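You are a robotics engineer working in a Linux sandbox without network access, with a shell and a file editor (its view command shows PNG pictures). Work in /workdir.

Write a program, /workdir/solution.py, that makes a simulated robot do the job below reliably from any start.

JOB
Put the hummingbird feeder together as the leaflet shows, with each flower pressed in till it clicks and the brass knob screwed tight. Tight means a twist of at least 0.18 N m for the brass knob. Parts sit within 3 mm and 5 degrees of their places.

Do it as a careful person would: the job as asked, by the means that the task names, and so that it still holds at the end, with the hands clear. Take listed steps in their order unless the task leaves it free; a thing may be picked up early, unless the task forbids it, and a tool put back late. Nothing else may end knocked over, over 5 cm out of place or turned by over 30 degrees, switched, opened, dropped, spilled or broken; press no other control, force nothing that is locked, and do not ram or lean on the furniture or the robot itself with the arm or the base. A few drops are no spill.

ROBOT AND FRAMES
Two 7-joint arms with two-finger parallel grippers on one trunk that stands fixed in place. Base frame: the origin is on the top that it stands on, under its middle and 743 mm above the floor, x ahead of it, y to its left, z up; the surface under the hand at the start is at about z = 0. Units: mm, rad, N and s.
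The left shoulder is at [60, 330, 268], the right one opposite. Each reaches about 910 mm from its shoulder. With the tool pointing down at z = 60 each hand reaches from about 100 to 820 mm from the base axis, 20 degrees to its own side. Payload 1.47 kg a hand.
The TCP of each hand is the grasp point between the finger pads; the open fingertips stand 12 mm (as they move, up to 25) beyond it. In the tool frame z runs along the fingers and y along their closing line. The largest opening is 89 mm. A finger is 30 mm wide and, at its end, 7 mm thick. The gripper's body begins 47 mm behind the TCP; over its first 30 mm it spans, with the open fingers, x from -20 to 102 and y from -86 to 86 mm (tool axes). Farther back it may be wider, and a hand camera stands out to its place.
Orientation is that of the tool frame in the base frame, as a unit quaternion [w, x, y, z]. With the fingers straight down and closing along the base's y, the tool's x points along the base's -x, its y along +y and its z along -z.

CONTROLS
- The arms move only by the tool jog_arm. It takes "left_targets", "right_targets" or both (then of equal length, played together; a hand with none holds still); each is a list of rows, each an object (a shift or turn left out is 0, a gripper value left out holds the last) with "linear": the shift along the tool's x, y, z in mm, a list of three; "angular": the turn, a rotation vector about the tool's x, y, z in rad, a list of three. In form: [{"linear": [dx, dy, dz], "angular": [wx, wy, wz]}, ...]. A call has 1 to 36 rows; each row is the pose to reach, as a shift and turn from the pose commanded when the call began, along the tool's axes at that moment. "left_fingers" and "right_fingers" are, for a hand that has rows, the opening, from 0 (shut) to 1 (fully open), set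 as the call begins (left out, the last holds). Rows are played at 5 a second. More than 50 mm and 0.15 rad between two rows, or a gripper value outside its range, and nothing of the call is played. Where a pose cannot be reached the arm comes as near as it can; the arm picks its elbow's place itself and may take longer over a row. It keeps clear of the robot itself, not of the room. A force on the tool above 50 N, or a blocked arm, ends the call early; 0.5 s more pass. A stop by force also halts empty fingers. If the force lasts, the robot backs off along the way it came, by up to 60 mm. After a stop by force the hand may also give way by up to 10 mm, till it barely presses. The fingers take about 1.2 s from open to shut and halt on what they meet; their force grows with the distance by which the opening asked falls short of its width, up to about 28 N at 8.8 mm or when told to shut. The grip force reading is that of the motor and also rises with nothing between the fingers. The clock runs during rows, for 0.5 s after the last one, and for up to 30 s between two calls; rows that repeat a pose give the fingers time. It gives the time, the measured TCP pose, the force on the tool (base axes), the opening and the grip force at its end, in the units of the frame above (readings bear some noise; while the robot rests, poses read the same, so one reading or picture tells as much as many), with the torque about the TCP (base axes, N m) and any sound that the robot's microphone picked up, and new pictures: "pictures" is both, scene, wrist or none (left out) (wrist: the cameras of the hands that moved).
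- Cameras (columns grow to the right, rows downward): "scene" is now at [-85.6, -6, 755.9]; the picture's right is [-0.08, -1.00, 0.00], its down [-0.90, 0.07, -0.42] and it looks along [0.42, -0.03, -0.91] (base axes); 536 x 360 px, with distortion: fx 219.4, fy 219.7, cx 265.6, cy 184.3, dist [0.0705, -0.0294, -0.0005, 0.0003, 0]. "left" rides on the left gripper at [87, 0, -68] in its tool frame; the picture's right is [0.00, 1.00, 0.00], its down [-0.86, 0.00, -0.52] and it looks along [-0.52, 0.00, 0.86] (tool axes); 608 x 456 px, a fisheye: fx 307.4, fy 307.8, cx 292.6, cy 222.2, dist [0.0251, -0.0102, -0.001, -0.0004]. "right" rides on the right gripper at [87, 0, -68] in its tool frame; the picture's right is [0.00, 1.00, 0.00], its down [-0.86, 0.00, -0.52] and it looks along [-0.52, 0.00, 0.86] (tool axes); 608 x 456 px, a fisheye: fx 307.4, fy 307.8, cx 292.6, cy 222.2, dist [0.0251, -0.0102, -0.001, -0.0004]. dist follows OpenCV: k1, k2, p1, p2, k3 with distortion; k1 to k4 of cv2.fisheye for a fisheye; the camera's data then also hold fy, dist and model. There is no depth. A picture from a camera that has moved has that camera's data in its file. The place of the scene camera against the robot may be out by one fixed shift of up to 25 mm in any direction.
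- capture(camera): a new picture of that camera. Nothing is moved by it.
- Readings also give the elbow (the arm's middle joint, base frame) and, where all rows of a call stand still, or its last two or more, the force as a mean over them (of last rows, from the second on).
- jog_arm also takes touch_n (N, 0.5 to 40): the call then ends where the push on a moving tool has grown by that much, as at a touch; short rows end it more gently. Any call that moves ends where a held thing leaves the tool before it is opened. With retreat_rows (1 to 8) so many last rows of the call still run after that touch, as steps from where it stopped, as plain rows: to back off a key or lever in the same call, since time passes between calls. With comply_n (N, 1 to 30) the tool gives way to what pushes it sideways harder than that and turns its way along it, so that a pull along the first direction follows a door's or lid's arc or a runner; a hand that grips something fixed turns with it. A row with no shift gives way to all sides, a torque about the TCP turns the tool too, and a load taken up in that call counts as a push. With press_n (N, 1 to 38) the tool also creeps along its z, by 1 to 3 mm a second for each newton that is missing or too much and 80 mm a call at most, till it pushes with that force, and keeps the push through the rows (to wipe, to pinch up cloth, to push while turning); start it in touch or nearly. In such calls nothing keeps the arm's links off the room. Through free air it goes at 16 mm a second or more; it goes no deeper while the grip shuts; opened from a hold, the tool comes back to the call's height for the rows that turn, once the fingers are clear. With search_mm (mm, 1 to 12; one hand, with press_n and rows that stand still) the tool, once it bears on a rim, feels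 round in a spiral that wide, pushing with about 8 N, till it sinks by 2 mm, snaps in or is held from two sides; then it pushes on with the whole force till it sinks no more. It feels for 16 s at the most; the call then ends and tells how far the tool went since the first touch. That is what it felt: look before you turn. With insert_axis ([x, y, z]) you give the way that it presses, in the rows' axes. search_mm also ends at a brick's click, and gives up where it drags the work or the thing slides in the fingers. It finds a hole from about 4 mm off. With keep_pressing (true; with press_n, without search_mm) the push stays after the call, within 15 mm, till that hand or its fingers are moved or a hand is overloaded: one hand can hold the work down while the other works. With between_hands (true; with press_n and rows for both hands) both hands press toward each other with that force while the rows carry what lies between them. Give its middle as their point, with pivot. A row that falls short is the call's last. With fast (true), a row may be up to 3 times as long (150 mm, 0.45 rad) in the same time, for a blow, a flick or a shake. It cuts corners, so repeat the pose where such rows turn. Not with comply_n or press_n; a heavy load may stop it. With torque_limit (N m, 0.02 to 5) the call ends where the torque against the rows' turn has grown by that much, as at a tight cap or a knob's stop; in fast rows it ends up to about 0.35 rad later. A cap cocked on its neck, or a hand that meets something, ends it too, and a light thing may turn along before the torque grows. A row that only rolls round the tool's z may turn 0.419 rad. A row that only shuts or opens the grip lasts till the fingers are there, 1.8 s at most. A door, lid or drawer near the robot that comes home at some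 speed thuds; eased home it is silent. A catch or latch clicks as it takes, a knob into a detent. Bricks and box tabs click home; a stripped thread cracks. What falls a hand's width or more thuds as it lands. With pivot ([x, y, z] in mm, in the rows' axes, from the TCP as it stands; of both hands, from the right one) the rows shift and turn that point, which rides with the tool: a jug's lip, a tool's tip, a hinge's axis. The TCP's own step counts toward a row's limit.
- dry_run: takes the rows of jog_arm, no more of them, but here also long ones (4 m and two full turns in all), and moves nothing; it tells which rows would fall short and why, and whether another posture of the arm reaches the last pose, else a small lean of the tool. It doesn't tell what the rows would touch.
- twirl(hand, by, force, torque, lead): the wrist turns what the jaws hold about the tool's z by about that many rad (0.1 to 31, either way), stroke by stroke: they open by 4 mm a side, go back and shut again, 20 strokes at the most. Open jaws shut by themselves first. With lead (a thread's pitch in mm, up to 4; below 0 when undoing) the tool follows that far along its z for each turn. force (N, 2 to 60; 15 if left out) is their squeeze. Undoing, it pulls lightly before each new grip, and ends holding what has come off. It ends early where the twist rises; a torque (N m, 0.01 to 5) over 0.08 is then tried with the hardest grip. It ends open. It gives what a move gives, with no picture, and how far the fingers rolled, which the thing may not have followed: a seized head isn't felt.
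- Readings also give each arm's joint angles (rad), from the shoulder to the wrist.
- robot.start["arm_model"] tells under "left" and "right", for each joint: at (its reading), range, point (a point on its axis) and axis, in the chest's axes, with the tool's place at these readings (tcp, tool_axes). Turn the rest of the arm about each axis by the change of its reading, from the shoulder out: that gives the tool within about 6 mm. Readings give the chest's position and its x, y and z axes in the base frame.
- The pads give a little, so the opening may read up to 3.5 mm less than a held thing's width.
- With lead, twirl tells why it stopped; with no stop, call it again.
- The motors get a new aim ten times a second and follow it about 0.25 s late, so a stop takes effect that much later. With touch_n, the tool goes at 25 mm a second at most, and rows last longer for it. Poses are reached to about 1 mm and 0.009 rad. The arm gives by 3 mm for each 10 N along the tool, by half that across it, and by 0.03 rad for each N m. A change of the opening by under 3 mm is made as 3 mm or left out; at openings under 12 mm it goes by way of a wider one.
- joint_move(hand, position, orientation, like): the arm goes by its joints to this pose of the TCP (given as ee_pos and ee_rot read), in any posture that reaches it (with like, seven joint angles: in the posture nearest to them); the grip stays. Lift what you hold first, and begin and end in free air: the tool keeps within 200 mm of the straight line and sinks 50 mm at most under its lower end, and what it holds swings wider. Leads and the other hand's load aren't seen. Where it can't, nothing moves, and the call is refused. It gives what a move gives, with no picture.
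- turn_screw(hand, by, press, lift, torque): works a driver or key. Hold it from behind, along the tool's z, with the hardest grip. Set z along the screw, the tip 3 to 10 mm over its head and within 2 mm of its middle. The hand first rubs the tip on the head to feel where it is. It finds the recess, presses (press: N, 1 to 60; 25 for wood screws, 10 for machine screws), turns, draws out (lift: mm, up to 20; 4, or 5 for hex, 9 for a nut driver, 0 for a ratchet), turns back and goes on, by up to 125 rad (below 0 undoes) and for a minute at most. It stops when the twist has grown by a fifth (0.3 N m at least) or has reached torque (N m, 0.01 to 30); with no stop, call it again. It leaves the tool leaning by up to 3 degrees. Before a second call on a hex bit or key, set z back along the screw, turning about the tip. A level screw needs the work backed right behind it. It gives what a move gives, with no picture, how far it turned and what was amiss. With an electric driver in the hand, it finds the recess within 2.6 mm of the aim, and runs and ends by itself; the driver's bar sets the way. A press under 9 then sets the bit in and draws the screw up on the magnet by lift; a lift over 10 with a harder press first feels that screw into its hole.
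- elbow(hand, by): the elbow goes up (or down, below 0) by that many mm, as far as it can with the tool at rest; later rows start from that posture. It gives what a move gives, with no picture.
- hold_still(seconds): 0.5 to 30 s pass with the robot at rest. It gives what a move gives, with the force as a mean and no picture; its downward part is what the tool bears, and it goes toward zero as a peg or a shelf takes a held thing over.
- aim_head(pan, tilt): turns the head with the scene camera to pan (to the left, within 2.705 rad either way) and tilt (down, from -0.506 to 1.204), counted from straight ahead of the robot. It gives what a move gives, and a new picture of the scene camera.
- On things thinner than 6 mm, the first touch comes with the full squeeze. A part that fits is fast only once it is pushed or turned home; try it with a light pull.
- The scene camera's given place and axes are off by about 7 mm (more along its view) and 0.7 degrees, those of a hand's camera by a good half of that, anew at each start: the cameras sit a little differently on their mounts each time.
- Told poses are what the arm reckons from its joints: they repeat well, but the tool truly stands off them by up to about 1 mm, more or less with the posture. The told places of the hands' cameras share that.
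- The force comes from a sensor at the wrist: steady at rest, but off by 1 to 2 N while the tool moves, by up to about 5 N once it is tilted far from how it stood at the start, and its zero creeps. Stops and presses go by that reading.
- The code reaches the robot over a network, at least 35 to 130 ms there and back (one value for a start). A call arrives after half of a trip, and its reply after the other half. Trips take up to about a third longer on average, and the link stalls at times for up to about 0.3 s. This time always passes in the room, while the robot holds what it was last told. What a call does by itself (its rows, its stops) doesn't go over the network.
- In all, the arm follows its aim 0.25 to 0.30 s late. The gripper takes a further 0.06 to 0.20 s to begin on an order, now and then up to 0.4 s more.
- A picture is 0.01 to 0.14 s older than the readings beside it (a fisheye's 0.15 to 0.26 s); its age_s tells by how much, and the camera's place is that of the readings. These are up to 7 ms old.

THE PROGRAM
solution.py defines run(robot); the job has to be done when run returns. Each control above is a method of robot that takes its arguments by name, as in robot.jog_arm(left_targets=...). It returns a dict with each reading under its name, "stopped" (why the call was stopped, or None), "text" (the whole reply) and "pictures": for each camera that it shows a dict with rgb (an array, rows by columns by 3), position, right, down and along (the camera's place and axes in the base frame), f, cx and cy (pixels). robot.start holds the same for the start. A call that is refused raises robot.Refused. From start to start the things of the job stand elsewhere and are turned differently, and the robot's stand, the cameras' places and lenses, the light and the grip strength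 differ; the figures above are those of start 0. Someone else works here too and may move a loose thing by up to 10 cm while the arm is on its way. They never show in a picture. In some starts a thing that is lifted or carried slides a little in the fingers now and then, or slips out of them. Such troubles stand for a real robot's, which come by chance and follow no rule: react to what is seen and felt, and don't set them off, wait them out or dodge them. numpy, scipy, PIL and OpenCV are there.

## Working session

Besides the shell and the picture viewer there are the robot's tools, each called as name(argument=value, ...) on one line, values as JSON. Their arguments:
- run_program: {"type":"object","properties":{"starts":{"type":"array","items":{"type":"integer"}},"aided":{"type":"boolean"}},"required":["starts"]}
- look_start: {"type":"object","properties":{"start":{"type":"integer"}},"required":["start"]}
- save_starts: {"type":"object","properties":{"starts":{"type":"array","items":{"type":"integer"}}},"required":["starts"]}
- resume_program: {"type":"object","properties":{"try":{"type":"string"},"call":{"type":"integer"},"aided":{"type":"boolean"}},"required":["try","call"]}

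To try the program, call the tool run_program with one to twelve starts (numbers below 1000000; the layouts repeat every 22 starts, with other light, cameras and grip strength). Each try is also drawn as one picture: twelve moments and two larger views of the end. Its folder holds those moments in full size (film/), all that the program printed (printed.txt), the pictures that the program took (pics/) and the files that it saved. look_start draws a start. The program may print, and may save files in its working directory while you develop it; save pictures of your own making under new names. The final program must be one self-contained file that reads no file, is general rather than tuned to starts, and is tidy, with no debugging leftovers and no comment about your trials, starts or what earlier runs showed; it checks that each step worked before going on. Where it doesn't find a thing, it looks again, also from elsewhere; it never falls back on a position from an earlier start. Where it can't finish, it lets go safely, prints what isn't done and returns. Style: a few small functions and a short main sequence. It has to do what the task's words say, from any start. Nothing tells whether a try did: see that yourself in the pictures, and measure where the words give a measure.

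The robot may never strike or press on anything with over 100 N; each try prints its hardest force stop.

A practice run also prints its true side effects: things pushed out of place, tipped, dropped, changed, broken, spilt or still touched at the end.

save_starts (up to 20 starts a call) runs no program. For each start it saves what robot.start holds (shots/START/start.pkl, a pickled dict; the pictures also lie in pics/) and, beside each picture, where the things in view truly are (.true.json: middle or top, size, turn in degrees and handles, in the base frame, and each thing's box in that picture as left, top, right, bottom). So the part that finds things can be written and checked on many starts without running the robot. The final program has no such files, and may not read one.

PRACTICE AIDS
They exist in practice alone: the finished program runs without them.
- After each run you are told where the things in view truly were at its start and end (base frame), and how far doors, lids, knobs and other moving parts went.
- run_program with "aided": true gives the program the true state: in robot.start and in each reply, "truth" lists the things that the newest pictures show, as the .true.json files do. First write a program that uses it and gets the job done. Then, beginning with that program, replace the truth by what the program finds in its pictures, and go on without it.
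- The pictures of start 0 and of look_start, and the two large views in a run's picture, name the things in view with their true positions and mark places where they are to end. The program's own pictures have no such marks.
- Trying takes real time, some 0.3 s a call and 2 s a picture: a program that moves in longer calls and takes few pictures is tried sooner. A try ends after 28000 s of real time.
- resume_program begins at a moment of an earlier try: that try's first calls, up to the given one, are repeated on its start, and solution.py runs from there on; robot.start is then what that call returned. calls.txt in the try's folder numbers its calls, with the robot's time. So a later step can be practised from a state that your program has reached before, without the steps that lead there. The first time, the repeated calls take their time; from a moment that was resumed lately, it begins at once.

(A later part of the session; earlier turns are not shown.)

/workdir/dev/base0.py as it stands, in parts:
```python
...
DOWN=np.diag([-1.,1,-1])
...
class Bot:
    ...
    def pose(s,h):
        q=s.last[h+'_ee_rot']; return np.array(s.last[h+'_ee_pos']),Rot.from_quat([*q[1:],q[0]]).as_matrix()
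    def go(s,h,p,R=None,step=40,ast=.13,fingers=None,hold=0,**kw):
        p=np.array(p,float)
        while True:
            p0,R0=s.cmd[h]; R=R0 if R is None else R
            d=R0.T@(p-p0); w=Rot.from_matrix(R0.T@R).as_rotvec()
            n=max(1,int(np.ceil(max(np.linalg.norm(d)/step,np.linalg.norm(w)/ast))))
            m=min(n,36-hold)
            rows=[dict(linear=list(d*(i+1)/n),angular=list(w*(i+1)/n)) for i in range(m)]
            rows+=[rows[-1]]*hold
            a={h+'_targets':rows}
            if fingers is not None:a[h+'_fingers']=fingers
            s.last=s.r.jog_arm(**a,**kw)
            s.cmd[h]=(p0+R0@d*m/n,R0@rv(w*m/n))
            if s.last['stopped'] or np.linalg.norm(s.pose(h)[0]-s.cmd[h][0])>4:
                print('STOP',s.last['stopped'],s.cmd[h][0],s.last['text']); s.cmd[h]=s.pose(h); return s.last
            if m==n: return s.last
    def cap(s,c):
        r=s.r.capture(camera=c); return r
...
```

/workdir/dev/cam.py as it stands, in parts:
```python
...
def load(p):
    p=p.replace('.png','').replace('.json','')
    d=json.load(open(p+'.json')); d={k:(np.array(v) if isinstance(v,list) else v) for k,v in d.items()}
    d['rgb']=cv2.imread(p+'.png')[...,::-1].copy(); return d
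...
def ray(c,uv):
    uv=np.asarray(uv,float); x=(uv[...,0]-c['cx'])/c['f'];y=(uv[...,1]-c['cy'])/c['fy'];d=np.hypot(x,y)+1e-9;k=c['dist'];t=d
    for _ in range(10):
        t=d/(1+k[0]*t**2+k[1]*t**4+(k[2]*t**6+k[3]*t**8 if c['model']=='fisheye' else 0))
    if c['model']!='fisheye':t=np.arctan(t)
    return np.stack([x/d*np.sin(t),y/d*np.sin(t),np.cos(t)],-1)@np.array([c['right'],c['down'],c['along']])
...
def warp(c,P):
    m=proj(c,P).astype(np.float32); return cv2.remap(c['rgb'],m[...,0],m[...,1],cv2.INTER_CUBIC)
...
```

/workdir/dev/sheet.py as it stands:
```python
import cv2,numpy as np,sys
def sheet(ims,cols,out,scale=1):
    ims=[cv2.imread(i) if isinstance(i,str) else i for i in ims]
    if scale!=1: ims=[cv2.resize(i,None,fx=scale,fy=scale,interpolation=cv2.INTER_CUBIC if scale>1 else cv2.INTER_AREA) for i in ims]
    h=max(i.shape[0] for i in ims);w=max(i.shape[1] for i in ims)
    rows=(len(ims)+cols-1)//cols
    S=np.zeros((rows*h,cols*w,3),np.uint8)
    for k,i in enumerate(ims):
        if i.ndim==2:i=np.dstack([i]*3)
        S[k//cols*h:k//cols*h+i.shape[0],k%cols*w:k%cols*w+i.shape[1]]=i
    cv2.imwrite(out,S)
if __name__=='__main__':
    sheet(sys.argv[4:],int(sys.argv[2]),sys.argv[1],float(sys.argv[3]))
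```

```bash
cd /workdir; P=runs/004_start10/pics; python3 dev/sheet.py v/a.png 3 1 $(for i in 036 038 041 079 082 089 095 108 115; do echo $P/${i}_left.png; done)
```

```text
(no output)
```

View /workdir/v/a.png

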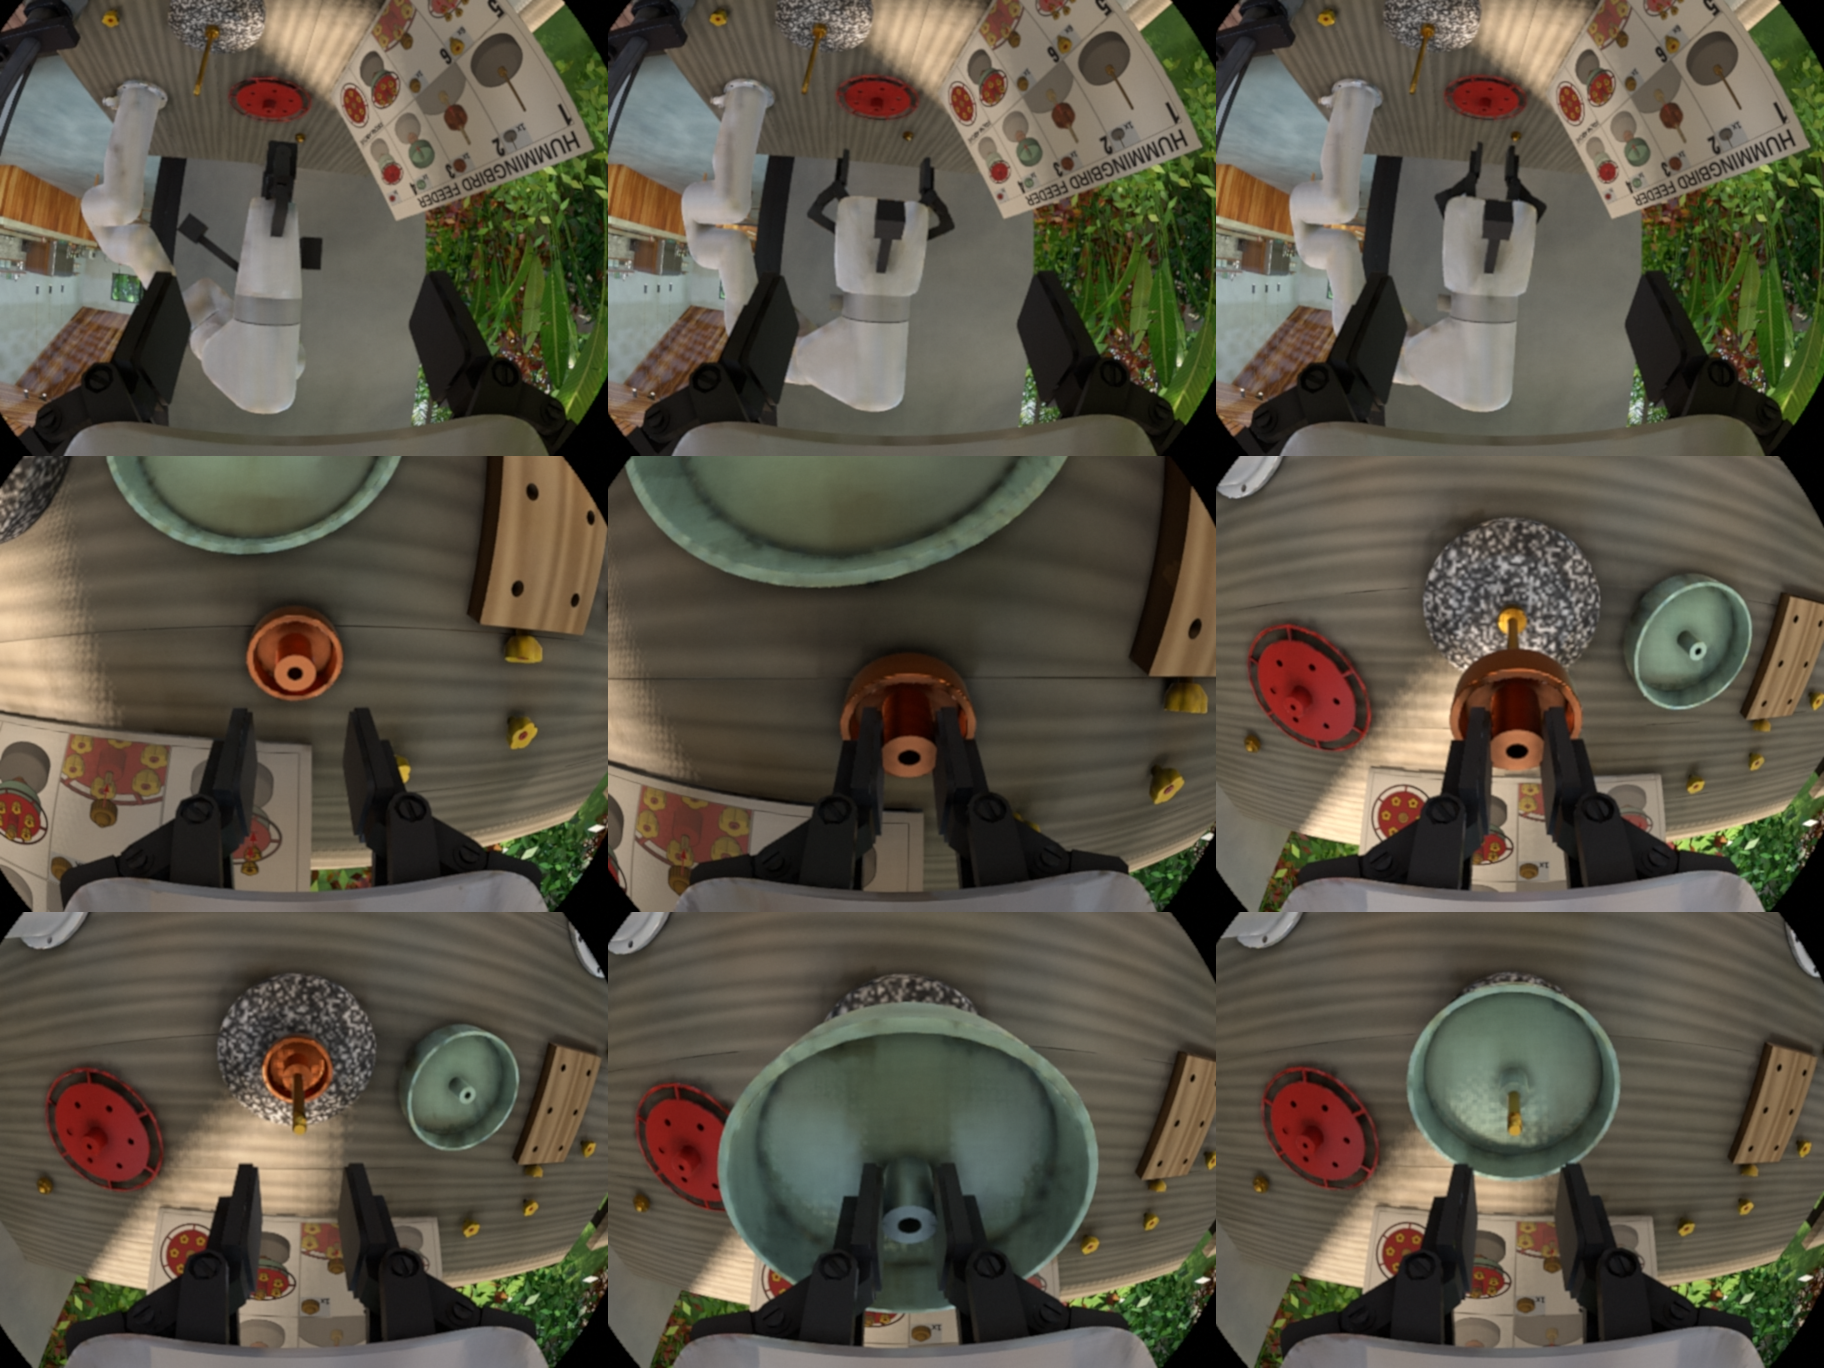

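```bash
cd /workdir; cat > dev/calib.py <<'E'
import sys;sys.path.insert(0,'dev')
from cam import *
from scipy.optimize import least_squares
from scipy.spatial.transform import Rotation as Rot
import itertools
def axes(c): return np.array([c['right'],c['down'],c['along']]).T
def fixed(c,d):
    A=axes(c); B=A@Rot.from_rotvec(d[3:]/200).as_matrix()
    return dict(c,position=c['position']+A@d[:3],right=B[:,0],down=B[:,1],along=B[:,2])
def matches(cs):
    sift=cv2.SIFT_create(1500,contrastThreshold=.02,enable_precise_upscale=True); F=[]
    for c in cs:
        k,d=sift.detectAndCompute(cv2.cvtColor(c['rgb'],cv2.COLOR_RGB2GRAY),None); F.append((np.array([p.pt for p in k]),d))
    M=[]
    for i,j in itertools.combinations(range(len(cs)),2):
        if np.linalg.norm(cs[i]['position']-cs[j]['position'])<30: continue
        m=[a for a,b in cv2.BFMatcher().knnMatch(F[i][1],F[j][1],k=2) if a.distance<.75*b.distance]
        if not m: continue
        u,v=F[i][0][[a.queryIdx for a in m]],F[j][0][[a.trainIdx for a in m]]
        e,P,d=tri(cs[i],cs[j],u,v); ok=(abs(e)<12)&(P[:,2]>-30)&(P[:,2]<280)&(d>100)
        if ok.sum(): M.append((i,j,u[ok],v[ok]))
    return M
def tri(a,b,u,v):
    r,s=ray(a,u),ray(b,v); t=b['position']-a['position']; n=np.cross(r,s); nn=(n*n).sum(1)
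    l=(np.cross(t,s)*n).sum(1)/nn; m=(np.cross(t,r)*n).sum(1)/nn
    e=n@t/np.sqrt((np.cross(t,r)**2).sum(1)+(np.cross(t,s)**2).sum(1))*307
    return e,a['position']+r*l[:,None],np.minimum(l,m)
def calib(cs,verbose=True):
    M=matches(cs)
    def res(d):
        f=[fixed(c,d) for c in cs]
        return np.concatenate([tri(f[i],f[j],u,v)[0] for i,j,u,v in M]+[d/[10,10,10,4,4,4]])
    s=least_squares(res,np.zeros(6),loss='soft_l1',f_scale=.5)
    s=least_squares(res,s.x,loss='cauchy',f_scale=.5)
    T=np.array([[0,1,0],[-.856,0,-.517],[-.517,0,.856]]).T
    if verbose: print([(i,j,len(u)) for i,j,u,v in M][:12],len(s.fun),'med',np.median(abs(s.fun)).round(2),'tool t',(T@s.x[:3]).round(2),'deg',np.degrees(T@s.x[3:]/200).round(2))
    return s.x
if __name__=='__main__':
    P='runs/004_start10/pics/%03d_%s';Q='runs/003_start10/pics/%03d_%s'
    for h,sets in (('left',[(P,[3,6,8,11]),(P,[3,6,8,11,15,79,95,99]),(Q,[33,35,38,41,44,46,50,52,54,58])]),('right',[(P,[19,22,24,27]),(P,[19,24,30,32]),(P,[19,22,24,27,30,32]),(Q,[3,6,8,10,13]),(Q,[17,19,21,25,27,29])])):
        for p,s in sets: print(h,calib([load(p%(i,h)) for i in s]).round(2).tolist())
E
time python3 dev/calib.py
```

```text
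[(0, 1, 91), (0, 2, 214), (0, 3, 198), (1, 2, 77), (1, 3, 102), (2, 3, 293)] 981 med 0.3 tool t [-16.16  -1.16 -11.64] deg [ 0.12 -0.6  -0.12]
left [-1.16, 19.85, -1.61, -2.08, -0.15, -0.58]
[(0, 1, 91), (0, 2, 214), (0, 3, 198), (0, 4, 183), (0, 5, 37), (0, 6, 109), (0, 7, 180), (1, 2, 77), (1, 3, 102), (1, 4, 59), (1, 5, 83), (1, 6, 32)] 2849 med 0.34 tool t [-2.87 -2.72 -2.21] deg [-0.22 -0.48  0.23]
left [-2.72, 3.6, -0.41, -1.68, 0.26, 1.09]
[(0, 1, 27), (0, 2, 6), (0, 4, 7), (0, 5, 10), (0, 6, 4), (0, 7, 2), (0, 8, 7), (1, 2, 25), (1, 3, 6), (1, 4, 29), (1, 6, 6), (1, 7, 14)] 1522 med 0.42 tool t [-2.5  -3.18  0.74] deg [-0.2  -0.79  0.04]
left [-3.18, 1.76, 1.92, -2.75, 0.53, 0.48]
[(0, 1, 296), (0, 2, 290), (0, 3, 243), (1, 2, 201), (1, 3, 179), (2, 3, 196)] 1411 med 0.17 tool t [7.66 4.96 3.77] deg [-0.17 -0.15  0.26]
right [4.96, -8.51, -0.73, -0.54, 0.02, 1.09]
[(0, 1, 290), (0, 2, 358), (0, 3, 255), (1, 2, 235), (1, 3, 182), (2, 3, 254)] 1580 med 0.12 tool t [-1.89  4.5   0.95] deg [-0.15 -0.4   0.23]
right [4.5, 1.12, 1.79, -1.4, 0.04, 0.97]
[(0, 1, 296), (0, 2, 290), (0, 3, 243), (0, 4, 358), (0, 5, 255), (1, 2, 201), (1, 3, 179), (1, 4, 275), (1, 5, 154), (2, 3, 196), (2, 4, 235), (2, 5, 182)] 3525 med 0.17 tool t [-2.29  4.36  0.54] deg [-0.14 -0.22  0.16]
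right [4.36, 1.69, 1.65, -0.76, 0.14, 0.73]
[(0, 1, 144), (0, 2, 137), (0, 3, 69), (0, 4, 57), (1, 2, 75), (1, 3, 31), (1, 4, 119), (2, 3, 155), (2, 4, 50), (3, 4, 48)] 891 med 0.24 tool t [-2.26  0.68  4.08] deg [-0.1   0.08 -0.06]
right [0.68, -0.18, 4.66, 0.29, 0.4, 0.01]
[(0, 1, 128), (0, 2, 63), (0, 3, 4), (0, 4, 2), (0, 5, 5), (1, 2, 244), (1, 3, 5), (1, 4, 8), (1, 5, 12), (2, 3, 2), (2, 4, 4), (2, 5, 18)] 524 med 0.2 tool t [ -0.34 -70.1    4.46] deg [-0.7  -1.07  0.03]
right [-70.1, -2.01, 4.0, -3.72, 2.03, 1.34]
real	0m14.644s
user	0m21.262s
sys	0m0.555s
```

```bash
cd /workdir; sed -n 66,76p runs/004_start10/calls.txt | tr '\n' ';'; sed -i "s/print('STOP',s.last\['stopped'\],s.cmd\[h\]\[0\],s.last\['text'\])/show(s,h,'STOP')/" dev/base0.py
cat >> dev/base0.py <<'E'
import time
def show(b,h,tag):
    r=b.last
    extra=[l.replace("the force on the tool changed by as much as was asked; the commanded pose now lies on the row's line, as far along as the tool got",'touch') for l in r['text'].split('\n') if not l.startswith(('left_','right_','chest','head ','clock')) and 'joints allow' not in l]
    print(tag,r['clock'],r[h+'_ee_pos'],'F',r[h+'_force'],'Tz',r[h+'_ft_torque'][2],'w',r[h+'_width'],r[h+'_grasp_force'],*extra)
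def jog(b,h,rows,tag,fingers=None,**kw):
    a={h+'_targets':[dict(linear=list(map(float,r))) for r in rows]}
    if fingers is not None:a[h+'_fingers']=fingers
    b.last=b.r.jog_arm(**a,**kw); b.cmd[h]=b.pose(h); show(b,h,tag)
def where(b,h,name,near):
    t=[x['centre'] for x in b.cap(h)['truth'] if x['name']==name]
    return np.array(min(t,key=lambda c:np.hypot(c[0]-near[0],c[1]-near[1]))[:2])
E
cat dev/base0.py > solution.py; cat >> solution.py <<'E'
def run(robot):
    b=Bot(robot); h='left'
    b.go('right',[330,-400,330],DOWN)
    c=np.array([265,-60.])
    for h,xy,zg,name in (('left',[434,146],49,'ant moat'),('left',[300,125],44,'nectar basin'),('right',[367,-317],42,'feeder cover')):
        b.go(h,[*xy,230],DOWN,fingers=.4 if name!='feeder cover' else .5); b.go(h,[*xy,130],hold=1);xy=where(b,h,name,xy)
        b.go(h,[*xy,80]); b.cmd[h]=b.pose(h)
        b.go(h,[*xy,zg],DOWN,step=8); show(b,h,'down')
        jog(b,h,[[0,0,0]]*1,'grip',fingers=0)
        off=b.pose(h)[0][:2]-xy
        b.go(h,[*xy,zg+185],DOWN);b.go(h,[*c,zg+174],DOWN);show(b,h,'over')
        if name=='ant moat':
          for o in ((0,0),(1,0),(2,0),(3,0),(-1,0),(-2,0),(0,1.5),(0,-1.5)):
            b.go(h,[*b.pose(h)[0][:2],zg+172],DOWN)
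            b.go(h,[*(c+off+o),zg+171],DOWN);show(b,h,'  at %s'%(c+off+o))
            jog(b,h,[[0,0,i*1.5] for i in range(1,16)],'touch %s'%(o,),touch_n=3)
          b.go(h,[*b.pose(h)[0][:2],zg+172],DOWN)
          b.go(h,[*(c+off+(3,0)),zg+170],DOWN)
          jog(b,h,[[0,0,0]]*3,'search',press_n=8,search_mm=5)
        else:
          b.cmd[h]=b.pose(h); b.go(h,[*(c+off),zg+171],DOWN)
          jog(b,h,[[0,0,i*1.5] for i in range(1,8)],'touch',touch_n=3)
        z=b.pose(h)[0][2]-{'ant moat':115,'nectar basin':130,'feeder cover':155}[name]
        jog(b,h,[[0,0,i] for i in np.linspace(0,z,30)[1:]],'slide',touch_n=12,comply_n=2); b.cap(h)
        jog(b,h,[[0,0,0]]*4,'press',press_n=5,comply_n=2)
        jog(b,h,[[0,0,0]]*1,'open',fingers=.36 if name!='feeder cover' else .5)
        b.go(h,[265,-60,240],DOWN,hold=1); print([(x['name'],x['centre'],x['yaw'],x['tilt']) for x in b.cap(h)['truth'] if x['centre'][2]>50])
        if name=='nectar basin': b.go(h,[330,400,330],DOWN)
    b.go(h,[345,-60,260],DOWN,hold=1); b.cap(h)
    b.go(h,[330,-400,330],DOWN)
    h='left'
    b.go(h,[265,-60,240],DOWN,hold=1); b.cap(h)
    b.go(h,[345,-60,260],DOWN,hold=1); b.cap(h)
E
```

```text
66 110.2 s capture;67 111.8 s jog_arm;68 114.4 s jog_arm;69 114.5 s capture;70 118.1 s jog_arm;71 118.1 s capture;72 119.4 s jog_arm;73 119.5 s capture;74 121.1 s jog_arm;75 121.1 s capture;76 122.2 s jog_arm;
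```

run_program(starts=[10], aided=true)

```text
start 10: the program ran to its end; ended at 120 s after 82 calls; force stops 0; side effects: none; picture: runs/005_start10/film.png
truly, at the start (base frame, mm): feeder foot middle [265.0, -60.0, 84.0], turned -93.0 degrees; ant moat middle [434.0, 146.0, 17.0], turned 21.0 degrees; nectar basin middle [300.0, 125.0, 17.0], turned -89.0 degrees; feeder cover middle [367.0, -317.0, 17.0], turned 82.0 degrees; feeder flower middle [423.0, 310.0, 10.0], turned 142.0 degrees; feeder flower middle [383.0, 425.0, 13.0], turned -54.0 degrees; feeder flower middle [533.0, 223.0, 13.0], turned 8.0 degrees; feeder flower middle [86.0, -56.0, 13.0], turned 55.0 degrees; feeder flower middle [501.0, 340.0, 13.0], turned 54.0 degrees; feeder flower middle [221.0, 409.0, 13.0], turned -16.0 degrees; brass knob middle [465.0, -478.0, 13.0], turned -133.0 degrees; leaflet middle [599.0, -56.0, 133.0], turned -93.0 degrees; flower holder middle [320.0, 315.0, 9.0], turned -90.0 degrees
truly, at the end (base frame, mm): feeder foot middle [265.0, -60.0, 84.0], turned -93.0 degrees; nectar basin middle [265.0, -60.0, 109.0], turned -86.0 degrees; feeder cover middle [265.0, -59.0, 165.0], turned 82.0 degrees; feeder flower middle [423.0, 310.0, 10.0], turned 142.0 degrees; feeder flower middle [383.0, 425.0, 13.0], turned -54.0 degrees; feeder flower middle [533.0, 223.0, 13.0], turned 8.0 degrees; feeder flower middle [86.0, -56.0, 13.0], turned 55.0 degrees; feeder flower middle [501.0, 340.0, 13.0], turned 54.0 degrees; feeder flower middle [221.0, 409.0, 13.0], turned -16.0 degrees; brass knob middle [465.0, -478.0, 13.0], turned -133.0 degrees; leaflet middle [599.0, -56.0, 133.0], turned -93.0 degrees
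9. ] 35.6 [264.6, -59.3, 220.1] F [0.0, -0.1, -0.2] Tz 0.0 w 20.4 28.3
touch (0, 1.5) 38.9 [264.7, -59.1, 203.2] F [0.0, -0.4, 0.8] Tz 0.0 w 20.4 27.5 stopped in row 14 (left hand): touch
  at [264.7 -62. ] 40.5 [265.4, -61.2, 220.0] F [-0.1, 0.1, -0.3] Tz 0.0 w 20.4 28.0
touch (0, -1.5) 41.9 [265.3, -61.4, 217.1] F [-0.2, 0.1, 0.8] Tz -0.01 w 20.4 28.0 stopped in row 4 (left hand): touch
search 54.1 [264.4, -59.7, 139.4] F [-0.1, 0.1, -0.3] Tz 0.0 w 20.4 27.7 the left tool went since the first touch: [-2.9, 1.5, -77.6]
slide 59.8 [264.5, -59.3, 121.8] F [-0.3, 0.6, 0.6] Tz 0.01 w 20.4 28.1 stopped in row 26 (left hand): touch
press 61.3 [264.7, -59.7, 121.8] F [-0.2, 0.6, 3.4] Tz 0.0 w 20.4 27.6
open 62.9 [264.6, -59.6, 121.8] F [0.0, 0.1, 0.1] Tz 0.0 w 31.6 0.1
[('feeder foot', [265.0, -60.0, 84.0], -93.0, 0), ('ant moat', [265.0, -60.0, 75.0], 23.0, 0), ('leaflet', [599.0, -56.0, 133.0], -93.0, 0)]
down 70.1 [300.9, 125.2, 43.6] F [-0.2, 0.0, 0.1] Tz 0.0 w 35.5 0.1
grip 71.5 [300.9, 125.2, 43.7] F [-0.2, -0.3, 0.1] Tz -0.01 w 20.1 28.0
over 75.7 [264.6, -58.6, 218.6] F [-0.2, -0.1, -1.3] Tz -0.01 w 20.1 27.9
touch 78.8 [264.6, -61.3, 212.1] F [-0.2, 0.1, 0.3] Tz 0.0 w 20.1 28.4 stopped in row 5 (left hand): touch
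slide 80.1 [264.5, -61.3, 211.9] F [-0.5, 0.4, 1.0] Tz 0.0 w 20.1 28.0 stopped in row 4 (left hand): touch
press 81.5 [264.7, -61.5, 211.9] F [-0.8, 1.5, 4.3] Tz 0.01 w 20.1 27.7
open 83.2 [264.7, -61.5, 211.9] F [0.0, -0.1, 0.3] Tz 0.0 w 32.5 0.0
[('feeder foot', [265.0, -60.0, 84.0], -93.0, 0), ('ant moat', [265.0, -60.0, 75.0], 23.0, 0), ('nectar basin', [265.0, -60.0, 109.0], -86.0, 0), ('leaflet', [599.0, -56.0, 133.0], -93.0, 0)]
down 93.7 [367.6, -317.1, 41.8] F [0.4, -0.1, -0.3] Tz 0.0 w 44.4 0.1
grip 95.1 [367.6, -317.1, 41.9] F [0.3, -0.3, -0.3] Tz -0.01 w 29.6 27.8
over 99.7 [264.9, -61.6, 216.7] F [0.3, -0.1, -1.4] Tz -0.01 w 29.6 27.8
touch 103.5 [265.2, -58.9, 203.0] F [0.2, 0.2, -0.8] Tz 0.0 w 29.6 28.2 stopped in row 7 (right hand): touch
slide 106.4 [265.4, -58.9, 190.0] F [-0.6, -0.9, 0.4] Tz 0.0 w 29.6 27.7 stopped in row 13 (right hand): touch
press 108.0 [265.5, -58.8, 190.0] F [-1.6, -2.3, 4.3] Tz -0.01 w 29.6 27.8
open 109.6 [265.5, -58.9, 190.0] F [0.0, -0.2, -0.1] Tz 0.0 w 44.0 0.1
[('feeder foot', [265.0, -60.0, 84.0], -93.0, 0), ('ant moat', [265.0, -60.0, 75.0], 23.0, 0), ('nectar basin', [265.0, -60.0, 109.0], -86.0, 0), ('feeder cover', [265.0, -59.0, 165.0], 82.0, 0), ('leaflet', [599.0, -56.0, 133.0], -93.0, 0)]
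```

```bash
cd /workdir; D=$(ls -d runs/* | tail -1); head -26 $D/printed.txt; ls $D/pics/*.png | xargs -n1 basename | tr '\n' ' '
```

```text
down 8.4 [433.7, 145.5, 48.9] F [-0.1, -0.1, 0.1] Tz 0.01 w 35.5 0.1
grip 9.8 [433.7, 145.5, 48.8] F [-0.2, 0.0, 0.1] Tz 0.0 w 20.4 27.8
over 13.5 [263.8, -59.6, 224.1] F [0.1, 0.1, -0.3] Tz 0.0 w 20.4 27.7
  at [264.7 -60.5] 15.1 [264.1, -59.9, 220.8] F [-0.2, -0.2, -0.4] Tz 0.0 w 20.4 27.9
touch (0, 0) 18.6 [264.3, -59.7, 203.2] F [0.0, 0.0, 0.4] Tz 0.01 w 20.4 27.8 stopped in row 14 (left hand): touch
  at [265.7 -60.5] 20.2 [265.4, -60.7, 220.3] F [0.0, 0.0, -0.2] Tz 0.01 w 20.4 27.9
touch (1, 0) 21.6 [265.4, -60.7, 216.7] F [-0.4, 0.3, -0.2] Tz 0.01 w 20.4 27.8 stopped in row 4 (left hand): touch
  at [266.7 -60.5] 23.1 [266.9, -60.5, 220.3] F [-0.2, 0.0, -0.5] Tz -0.01 w 20.4 28.2
touch (2, 0) 24.6 [266.6, -60.8, 217.3] F [0.0, -0.1, 0.7] Tz 0.0 w 20.4 27.5 stopped in row 5 (left hand): touch
  at [267.7 -60.5] 26.3 [267.6, -60.4, 219.9] F [-0.2, -0.1, -0.4] Tz 0.0 w 20.4 27.5
touch (3, 0) 27.7 [267.7, -60.4, 217.2] F [-0.2, -0.3, 0.6] Tz 0.0 w 20.4 27.8 stopped in row 4 (left hand): touch
  at [263.7 -60.5] 29.3 [263.9, -60.3, 220.3] F [0.0, -0.1, -0.3] Tz 0.0 w 20.4 28.0
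touch (-1, 0) 30.9 [264.2, -60.1, 216.1] F [0.1, 0.6, -0.3] Tz 0.01 w 20.4 27.7 stopped in row 5 (left hand): touch
  at [262.7 -60.5] 32.5 [262.2, -61.1, 220.8] F [-0.1, -0.2, -0.2] Tz 0.0 w 20.4 27.7
touch (-2, 0) 34.0 [262.1, -60.8, 217.2] F [0.0, 0.2, 0.4] Tz 0.0 w 20.4 27.9 stopped in row 5 (left hand): touch
  at [264.7 -59. ] 35.6 [264.6, -59.3, 220.1] F [0.0, -0.1, -0.2] Tz 0.0 w 20.4 28.3
touch (0, 1.5) 38.9 [264.7, -59.1, 203.2] F [0.0, -0.4, 0.8] Tz 0.0 w 20.4 27.5 stopped in row 14 (left hand): touch
  at [264.7 -62. ] 40.5 [265.4, -61.2, 220.0] F [-0.1, 0.1, -0.3] Tz 0.0 w 20.4 28.0
touch (0, -1.5) 41.9 [265.3, -61.4, 217.1] F [-0.2, 0.1, 0.8] Tz -0.01 w 20.4 28.0 stopped in row 4 (left hand): touch
search 54.1 [264.4, -59.7, 139.4] F [-0.1, 0.1, -0.3] Tz 0.0 w 20.4 27.7 the left tool went since the first touch: [-2.9, 1.5, -77.6]
slide 59.8 [264.5, -59.3, 121.8] F [-0.3, 0.6, 0.6] Tz 0.01 w 20.4 28.1 stopped in row 26 (left hand): touch
press 61.3 [264.7, -59.7, 121.8] F [-0.2, 0.6, 3.4] Tz 0.0 w 20.4 27.6
open 62.9 [264.6, -59.6, 121.8] F [0.0, 0.1, 0.1] Tz 0.0 w 31.6 0.1
[('feeder foot', [265.0, -60.0, 84.0], -93.0, 0), ('ant moat', [265.0, -60.0, 75.0], 23.0, 0), ('leaflet', [599.0, -56.0, 133.0], -93.0, 0)]
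down 70.1 [300.9, 125.2, 43.6] F [-0.2, 0.0, 0.1] Tz 0.0 w 35.5 0.1
grip 71.5 [300.9, 125.2, 43.7] F [-0.2, -0.3, 0.1] Tz -0.01 w 20.1 28.0
000_left.png 000_right.png 000_scene.png 005_left.png 046_left.png 050_left.png 054_left.png 065_left.png 070_left.png 075_right.png 086_right.png 091_right.png 094_right.png 098_left.png 100_left.png 
```

```bash
cd /workdir; cat > dev/meas.py <<'E'
import sys;sys.path.insert(0,'dev')
from calib import *;from sheet import sheet
DL=np.array([-2.9,2.6,0.8,-2.0,0.35,0.8]);DR=np.array([4.4,1.4,1.7,-1.0,0.1,0.8])
def L(run,i,h): 
    import glob
    return fixed(load(glob.glob('runs/%03d_*'%run)[0]+'/pics/%03d_%s'%(i,h)),DL if h=='left' else DR)
def side(c,xy,R,z0,z1,px=560):
    v=np.array([*xy,0.])-c['position'];v[2]=0;v/=np.linalg.norm(v);s=np.array([v[1],-v[0],0]);k=px/(2*R)
    Z,S=np.meshgrid(z1-np.arange(int((z1-z0)*k))/k,np.arange(px)/k-R,indexing='ij')
    im=warp(c,np.array([*xy,0])+S[...,None]*s+Z[...,None]*[0,0,1])[...,::-1]
    im=(255*(im/255.)**.7).astype(np.uint8).copy()
    st=5 if R<45 else 10
    for z in range(z0//st*st,z1,st):
        for r in range(-R//st*st,R,st): cv2.circle(im,(int(round((r+R)*k)),int(round((z1-z)*k))),2 if z==0 or r==0 else 1,(255,255,0),-1)
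    return im
if __name__=='__main__':
    sheet([side(L(3,46,'left'),(434,146),35,-20,50),side(L(3,38,'left'),(383,425),22,-8,36),side(L(3,29,'right'),(465,-478),22,-12,32),
    side(L(3,58,'left'),(265,-60),100,-20,180),side(L(3,21,'right'),(367,-317),100,-60,80),side(L(3,54,'left'),(300,125),80,-50,90)],3,'v/a.png')
    # triangulate cover holes
    a,b=L(3,17,'right'),L(3,19,'right')
    def holes(c):
        g=c['rgb'][...,0].astype(np.float32);m=cv2.medianBlur(c['rgb'][...,0],31).astype(np.float32);red=cv2.medianBlur(c['rgb'][...,1],31)<.6*m
        n,l,s,ce=cv2.connectedComponentsWithStats(((g<.72*m)&red).astype(np.uint8));ok=(s[:,4]>30)&(s[:,4]<400)
        ce=ce[ok];p=hit(c,ce,12);k=np.hypot(*(p[:,:2]-(367,-317)).T)<60
        return ce[k],p[k],s[ok][k]
    u,p,s=holes(a);v,q,_=holes(b)
    for i in range(len(u)):
        j=np.argmin(np.linalg.norm(q-p[i],axis=1));e,P,d=tri(a,b,u[i:i+1],v[j:j+1]);r=P[0]-(367,-317,0)
        print(P.round(1),np.hypot(*r[:2]).round(1),np.degrees(np.arctan2(r[1],r[0])).round(1),'dia',(2*np.sqrt(s[i,4]/np.pi)*np.linalg.norm(P[0]-a['position'])/307.5).round(1))
E
python3 dev/meas.py; python3 dev/sheet.py v/b.png 3 .8 runs/004_start10/pics/120_right.png runs/005_start10/pics/091_right.png runs/005_start10/pics/086_right.png; tail -12 runs/005_start10/calls.txt | tr '\n' ';'
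```

```text
[[ 321.8 -335.     8.6]] 48.6 -158.3 dia 10.5
[[ 329.3 -285.1    8.5]] 49.4 139.7 dia 10.5
[[ 361.3 -366.3    8.6]] 49.6 -96.6 dia 10.4
[[ 370.  -316.8   11.4]] 3.0 4.0 dia 9.7
[[ 376.2 -266.8    8.8]] 51.1 79.7 dia 10.4
[[ 408.1 -347.8    8.9]] 51.3 -36.9 dia 10.4
[[ 415.6 -298.     8.6]] 52.2 21.4 dia 10.4
71 106.6 s capture;72 108.0 s jog_arm;73 109.6 s jog_arm;74 110.8 s jog_arm;75 110.9 s capture;76 112.3 s jog_arm;77 112.3 s capture;78 114.9 s jog_arm;79 118.2 s jog_arm;80 118.3 s capture;81 119.7 s jog_arm;82 119.7 s capture;
```

View /workdir/v/a.png

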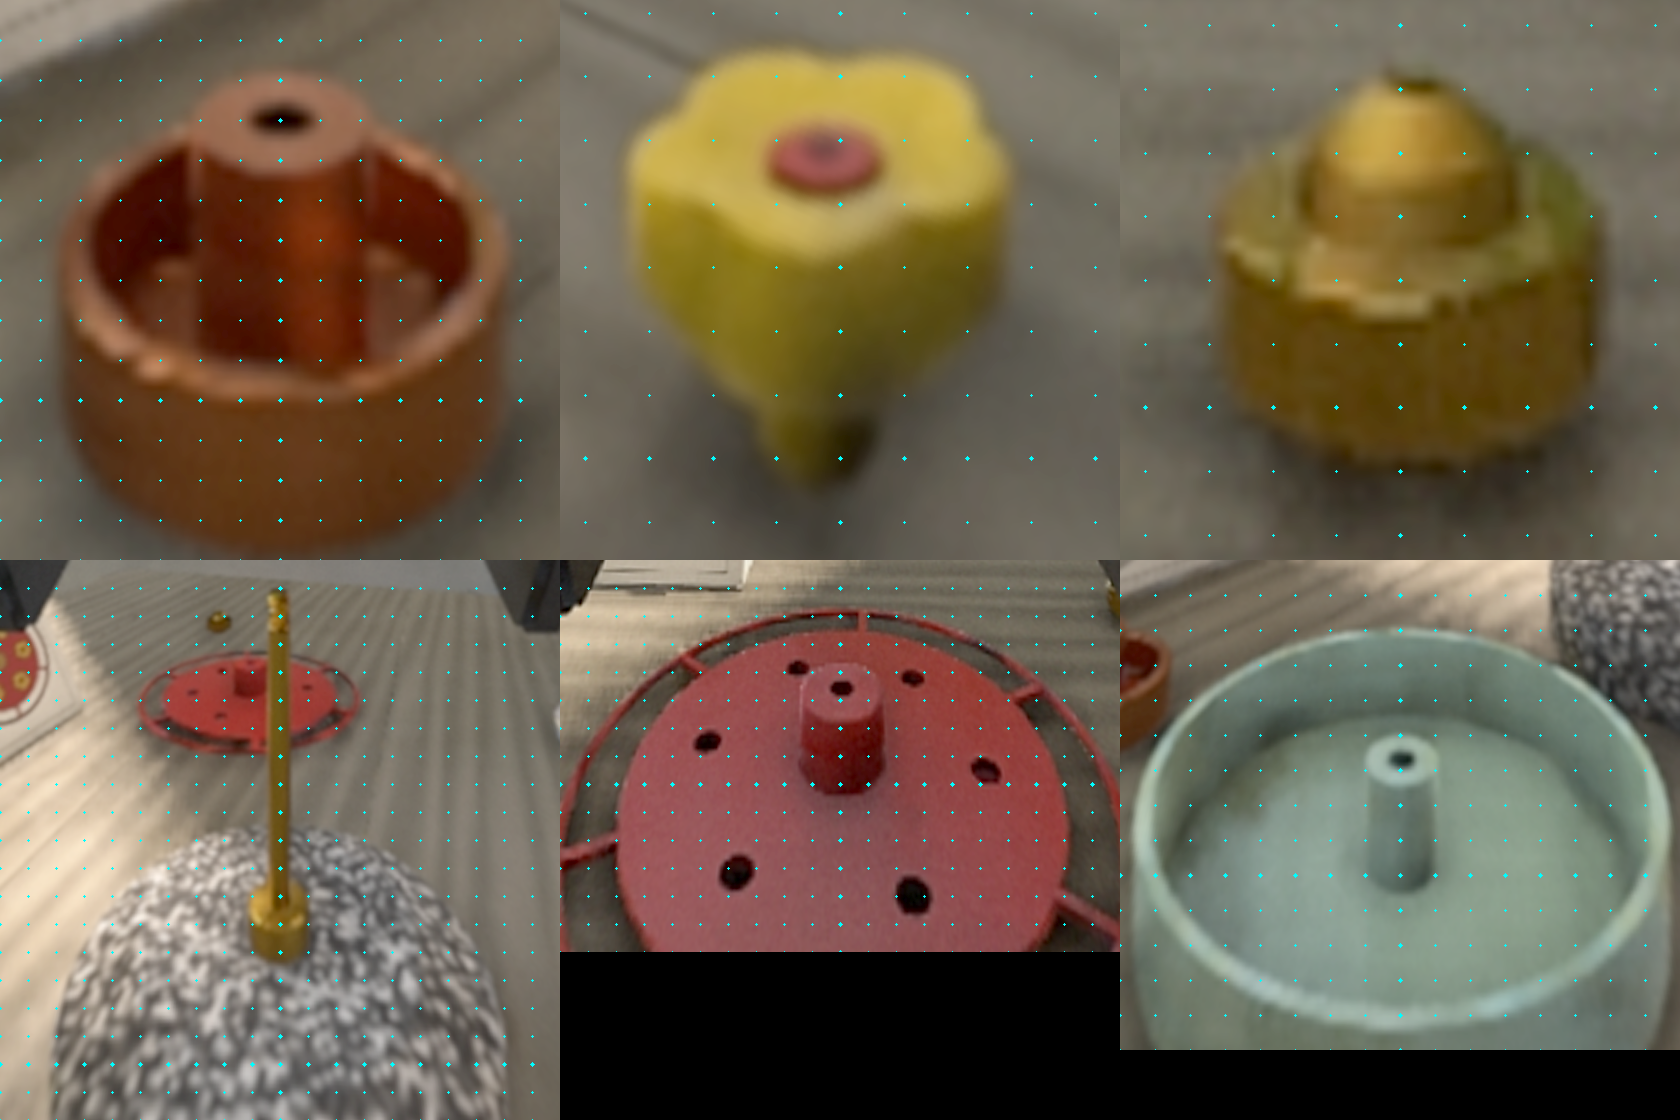

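View /workdir/v/b.png

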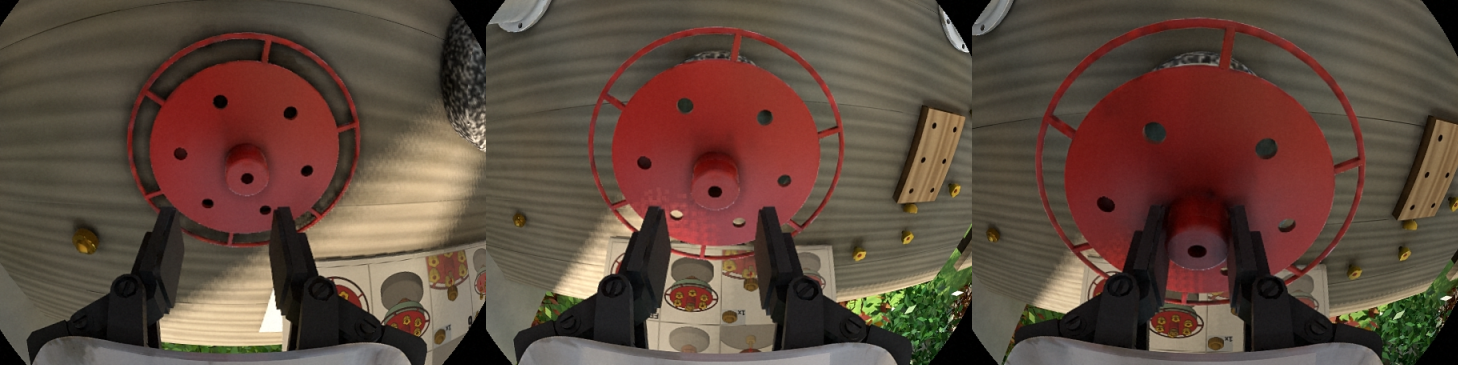

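```bash
cd /workdir; cat >> dev/base0.py <<'E'
def fine(b,h,p,tag,n=3):
    p=np.array(p,float); b.go(h,p,DOWN,hold=2); out=[]
    for i in range(n):
        e=p-b.pose(h)[0]; out.append(e.round(1).tolist())
        if np.hypot(*e[:2])<.2:break
        b.go(h,b.cmd[h][0]+e)
    print(tag,out,(p-b.pose(h)[0]).round(1))
def high(b,h): print([(x['name'][-6:],x['centre'],x['yaw'],x['tilt']) for x in b.cap(h)['truth'] if x['centre'][2]>50 and x['name']!='leaflet'])
E
cat dev/base0.py > solution.py; cat >> solution.py <<'E'
def run(robot):
    b=Bot(robot); h='right'
    c=np.array([265,-59.6])
    b.go(h,[*c,190],DOWN,step=10,hold=1)
    jog(b,h,[[0,0,0]],'grip',fingers=0)
    jog(b,h,[[0,0,0]]*2,'search',press_n=12,search_mm=3)
    jog(b,h,[[0,0,0]],'open',fingers=.5)
    b.go(h,[*c,240],DOWN,hold=1); high(b,h)
    yaw=[x['yaw'] for x in b.cap(h)['truth'] if x['name']=='feeder cover'][0]
    b.go(h,[330,-400,330],DOWN)
    h='left'
    for k,(xy,o) in enumerate((([383,425],(0,0)),([533,223],(2,0)),([501,340],(0,1.2)))):
        b.go(h,[*xy,240],DOWN,fingers=.5); b.go(h,[*xy,100],hold=1);xy=where(b,h,'feeder flower',xy)
        fine(b,h,[*xy,60],'above')
        b.go(h,b.cmd[h][0]-(0,0,24),step=8); show(b,h,'down')
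        jog(b,h,[[0,0,0]],'grip',fingers=0); b.cap(h)
        off=b.pose(h)[0][:2]-xy; off[1]=0
        a=np.radians(yaw+60*k); t=c+50*np.array([np.cos(a),np.sin(a)])+off+o
        b.go(h,[*xy,230],DOWN,hold=1);b.cap(h);b.go(h,[*t,230],DOWN,hold=1);b.cap(h)
        fine(b,h,[*t,176],'over');b.cap(h)
        jog(b,h,[[0,0,i*1.5] for i in range(1,14)],'touch',touch_n=3)
        jog(b,h,[[0,0,0]]*2,'search',press_n=(12,25,25)[k],search_mm=4)
        if k==0: jog(b,h,[[0,0,0]]*6,'press',press_n=25)
        b.cap(h)
        jog(b,h,[[0,0,-.3*i] for i in range(1,8)],'pull',touch_n=2.5)
        jog(b,h,[[0,0,0]],'open',fingers=.42)
        b.go(h,[*t,240],DOWN,hold=1); high(b,h)
    b.go(h,[330,400,330],DOWN)
    h='right'; xy=[465,-478]
    b.go(h,[*xy,240],DOWN,fingers=.5); b.go(h,[*xy,100],hold=1);xy=where(b,h,'brass knob',xy)
    fine(b,h,[*xy,60],'above')
    b.go(h,b.cmd[h][0]-(0,0,31),step=8); show(b,h,'down')
    jog(b,h,[[0,0,0]],'grip',fingers=0); b.cap(h)
    off=b.pose(h)[0][:2]-xy; off[1]=0
    b.go(h,[*xy,230],DOWN);b.go(h,[*c,230],DOWN,hold=1);b.cap(h)
    fine(b,h,[*(c+off),202],'over');b.cap(h)
    jog(b,h,[[0,0,i*1.5] for i in range(1,14)],'touch',touch_n=3)
    jog(b,h,[[0,0,0]]*2,'search',press_n=8,search_mm=3); high(b,h)
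    for i in range(3):
        b.last=robot.twirl(hand=h,by=25,force=25,torque=.25,lead=1.25); show(b,h,'twirl'); high(b,h)
        if b.last['stopped']: break
    b.cmd[h]=b.pose(h)
    b.go(h,[*c,260],hold=1); high(b,h)
E
```

```text
(no output)
```

resume_program(try="runs/005_start10", call=74, aided=true)

```text
start 10: the program ran to its end; ended at 431 s after 114 calls; force stops 0; side effects: none; picture: runs/006_start10/film.png
truly, at the start (base frame, mm): feeder foot middle [265.0, -60.0, 84.0], turned -93.0 degrees; ant moat middle [434.0, 146.0, 17.0], turned 21.0 degrees; nectar basin middle [300.0, 125.0, 17.0], turned -89.0 degrees; feeder cover middle [367.0, -317.0, 17.0], turned 82.0 degrees; feeder flower middle [423.0, 310.0, 10.0], turned 142.0 degrees; feeder flower middle [383.0, 425.0, 13.0], turned -54.0 degrees; feeder flower middle [533.0, 223.0, 13.0], turned 8.0 degrees; feeder flower middle [86.0, -56.0, 13.0], turned 55.0 degrees; feeder flower middle [501.0, 340.0, 13.0], turned 54.0 degrees; feeder flower middle [221.0, 409.0, 13.0], turned -16.0 degrees; brass knob middle [465.0, -478.0, 13.0], turned -133.0 degrees; leaflet middle [599.0, -56.0, 133.0], turned -93.0 degrees; flower holder middle [320.0, 315.0, 9.0], turned -90.0 degrees
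truly, at the end (base frame, mm): feeder foot middle [265.0, -60.0, 84.0], turned -93.0 degrees; nectar basin middle [265.0, -60.0, 109.0], turned -89.0 degrees; feeder cover middle [266.0, -60.0, 137.0], turned 78.0 degrees; feeder flower middle [423.0, 310.0, 10.0], turned 142.0 degrees; feeder flower middle [276.0, -11.0, 134.0], turned -55.0 degrees; feeder flower middle [228.0, -26.0, 134.0], turned 1.0 degrees; feeder flower middle [86.0, -56.0, 13.0], turned 55.0 degrees; feeder flower middle [218.0, -75.0, 135.0], turned 55.0 degrees; feeder flower middle [221.0, 409.0, 13.0], turned -16.0 degrees; brass knob middle [265.0, -60.0, 166.0], turned -158.0 degrees; flower holder middle [320.0, 315.0, 9.0], turned -90.0 degrees; leaflet middle [599.0, -56.0, 133.0], turned -93.0 degrees
190.7] F [0.3, 0.0, -0.1] Tz 0.01 w 29.2 28.0 stopped in row 9 (right hand): touch
search 275.1 [264.8, -59.9, 190.4] F [-0.1, 0.3, -1.0] Tz -0.03 w 28.7 27.6 the right tool went since the first touch: [0.0, -0.2, -0.3] stopped in row 2 (right hand): it sank and bears again, or is held from two sides; the commanded pose is now the measured one
[('r foot', [265.0, -60.0, 84.0], -93.0, 0), ('t moat', [265.0, -60.0, 75.0], 23.0, 0), (' basin', [265.0, -60.0, 109.0], -89.0, 0), (' cover', [265.0, -60.0, 137.0], 78.0, 0), ('flower', [276.0, -11.0, 134.0], -55.0, 0), ('flower', [228.0, -26.0, 134.0], 1.0, 0), ('flower', [218.0, -75.0, 135.0], 55.0, 0), ('s knob', [265.0, -60.0, 174.0], -135.0, 0)]
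twirl 341.7 [264.5, -59.6, 186.1] F [0.2, -0.2, -0.2] Tz 0.0 w 44.4 0.0 fingers rolled: 21.118 strokes: 7
[('r foot', [265.0, -60.0, 84.0], -93.0, 0), ('t moat', [265.0, -60.0, 75.0], 23.0, 0), (' basin', [265.0, -60.0, 109.0], -89.0, 0), (' cover', [266.0, -60.0, 137.0], 78.0, 0), ('flower', [276.0, -11.0, 134.0], -55.0, 0), ('flower', [228.0, -26.0, 134.0], 1.0, 0), ('flower', [218.0, -75.0, 135.0], 55.0, 0), ('s knob', [265.0, -60.0, 170.0], 94.0, 0)]
twirl 405.3 [265.0, -58.9, 182.8] F [0.2, -0.4, -0.2] Tz -0.01 w 44.4 0.0 fingers rolled: 16.057 strokes: 6
[('r foot', [265.0, -60.0, 84.0], -93.0, 0), ('t moat', [265.0, -60.0, 75.0], 23.0, 0), (' basin', [265.0, -60.0, 109.0], -89.0, 0), (' cover', [266.0, -60.0, 137.0], 78.0, 0), ('flower', [276.0, -11.0, 134.0], -55.0, 0), ('flower', [228.0, -26.0, 134.0], 1.0, 0), ('flower', [218.0, -75.0, 135.0], 55.0, 0), ('s knob', [265.0, -60.0, 167.0], -107.0, 0)]
twirl 429.3 [264.6, -59.4, 182.7] F [0.5, -0.4, -0.3] Tz -0.02 w 44.4 0.1 fingers rolled: 0.82 strokes: 2 stopped: the twist at the wrist rose to the torque asked for
[('r foot', [265.0, -60.0, 84.0], -93.0, 0), ('t moat', [265.0, -60.0, 75.0], 23.0, 0), (' basin', [265.0, -60.0, 109.0], -89.0, 0), (' cover', [266.0, -60.0, 137.0], 78.0, 0), ('flower', [276.0, -11.0, 134.0], -55.0, 0), ('flower', [228.0, -26.0, 134.0], 1.0, 0), ('flower', [218.0, -75.0, 135.0], 55.0, 0), ('s knob', [265.0, -60.0, 166.0], -158.0, 0)]
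[('r foot', [265.0, -60.0, 84.0], -93.0, 0), ('t moat', [265.0, -60.0, 75.0], 23.0, 0), (' basin', [265.0, -60.0, 109.0], -89.0, 0), (' cover', [266.0, -60.0, 137.0], 78.0, 0), ('flower', [276.0, -11.0, 134.0], -55.0, 0), ('flower', [228.0, -26.0, 134.0], 1.0, 0), ('flower', [218.0, -75.0, 135.0], 55.0, 0), ('s knob', [265.0, -60.0, 166.0], -158.0, 0)]
```

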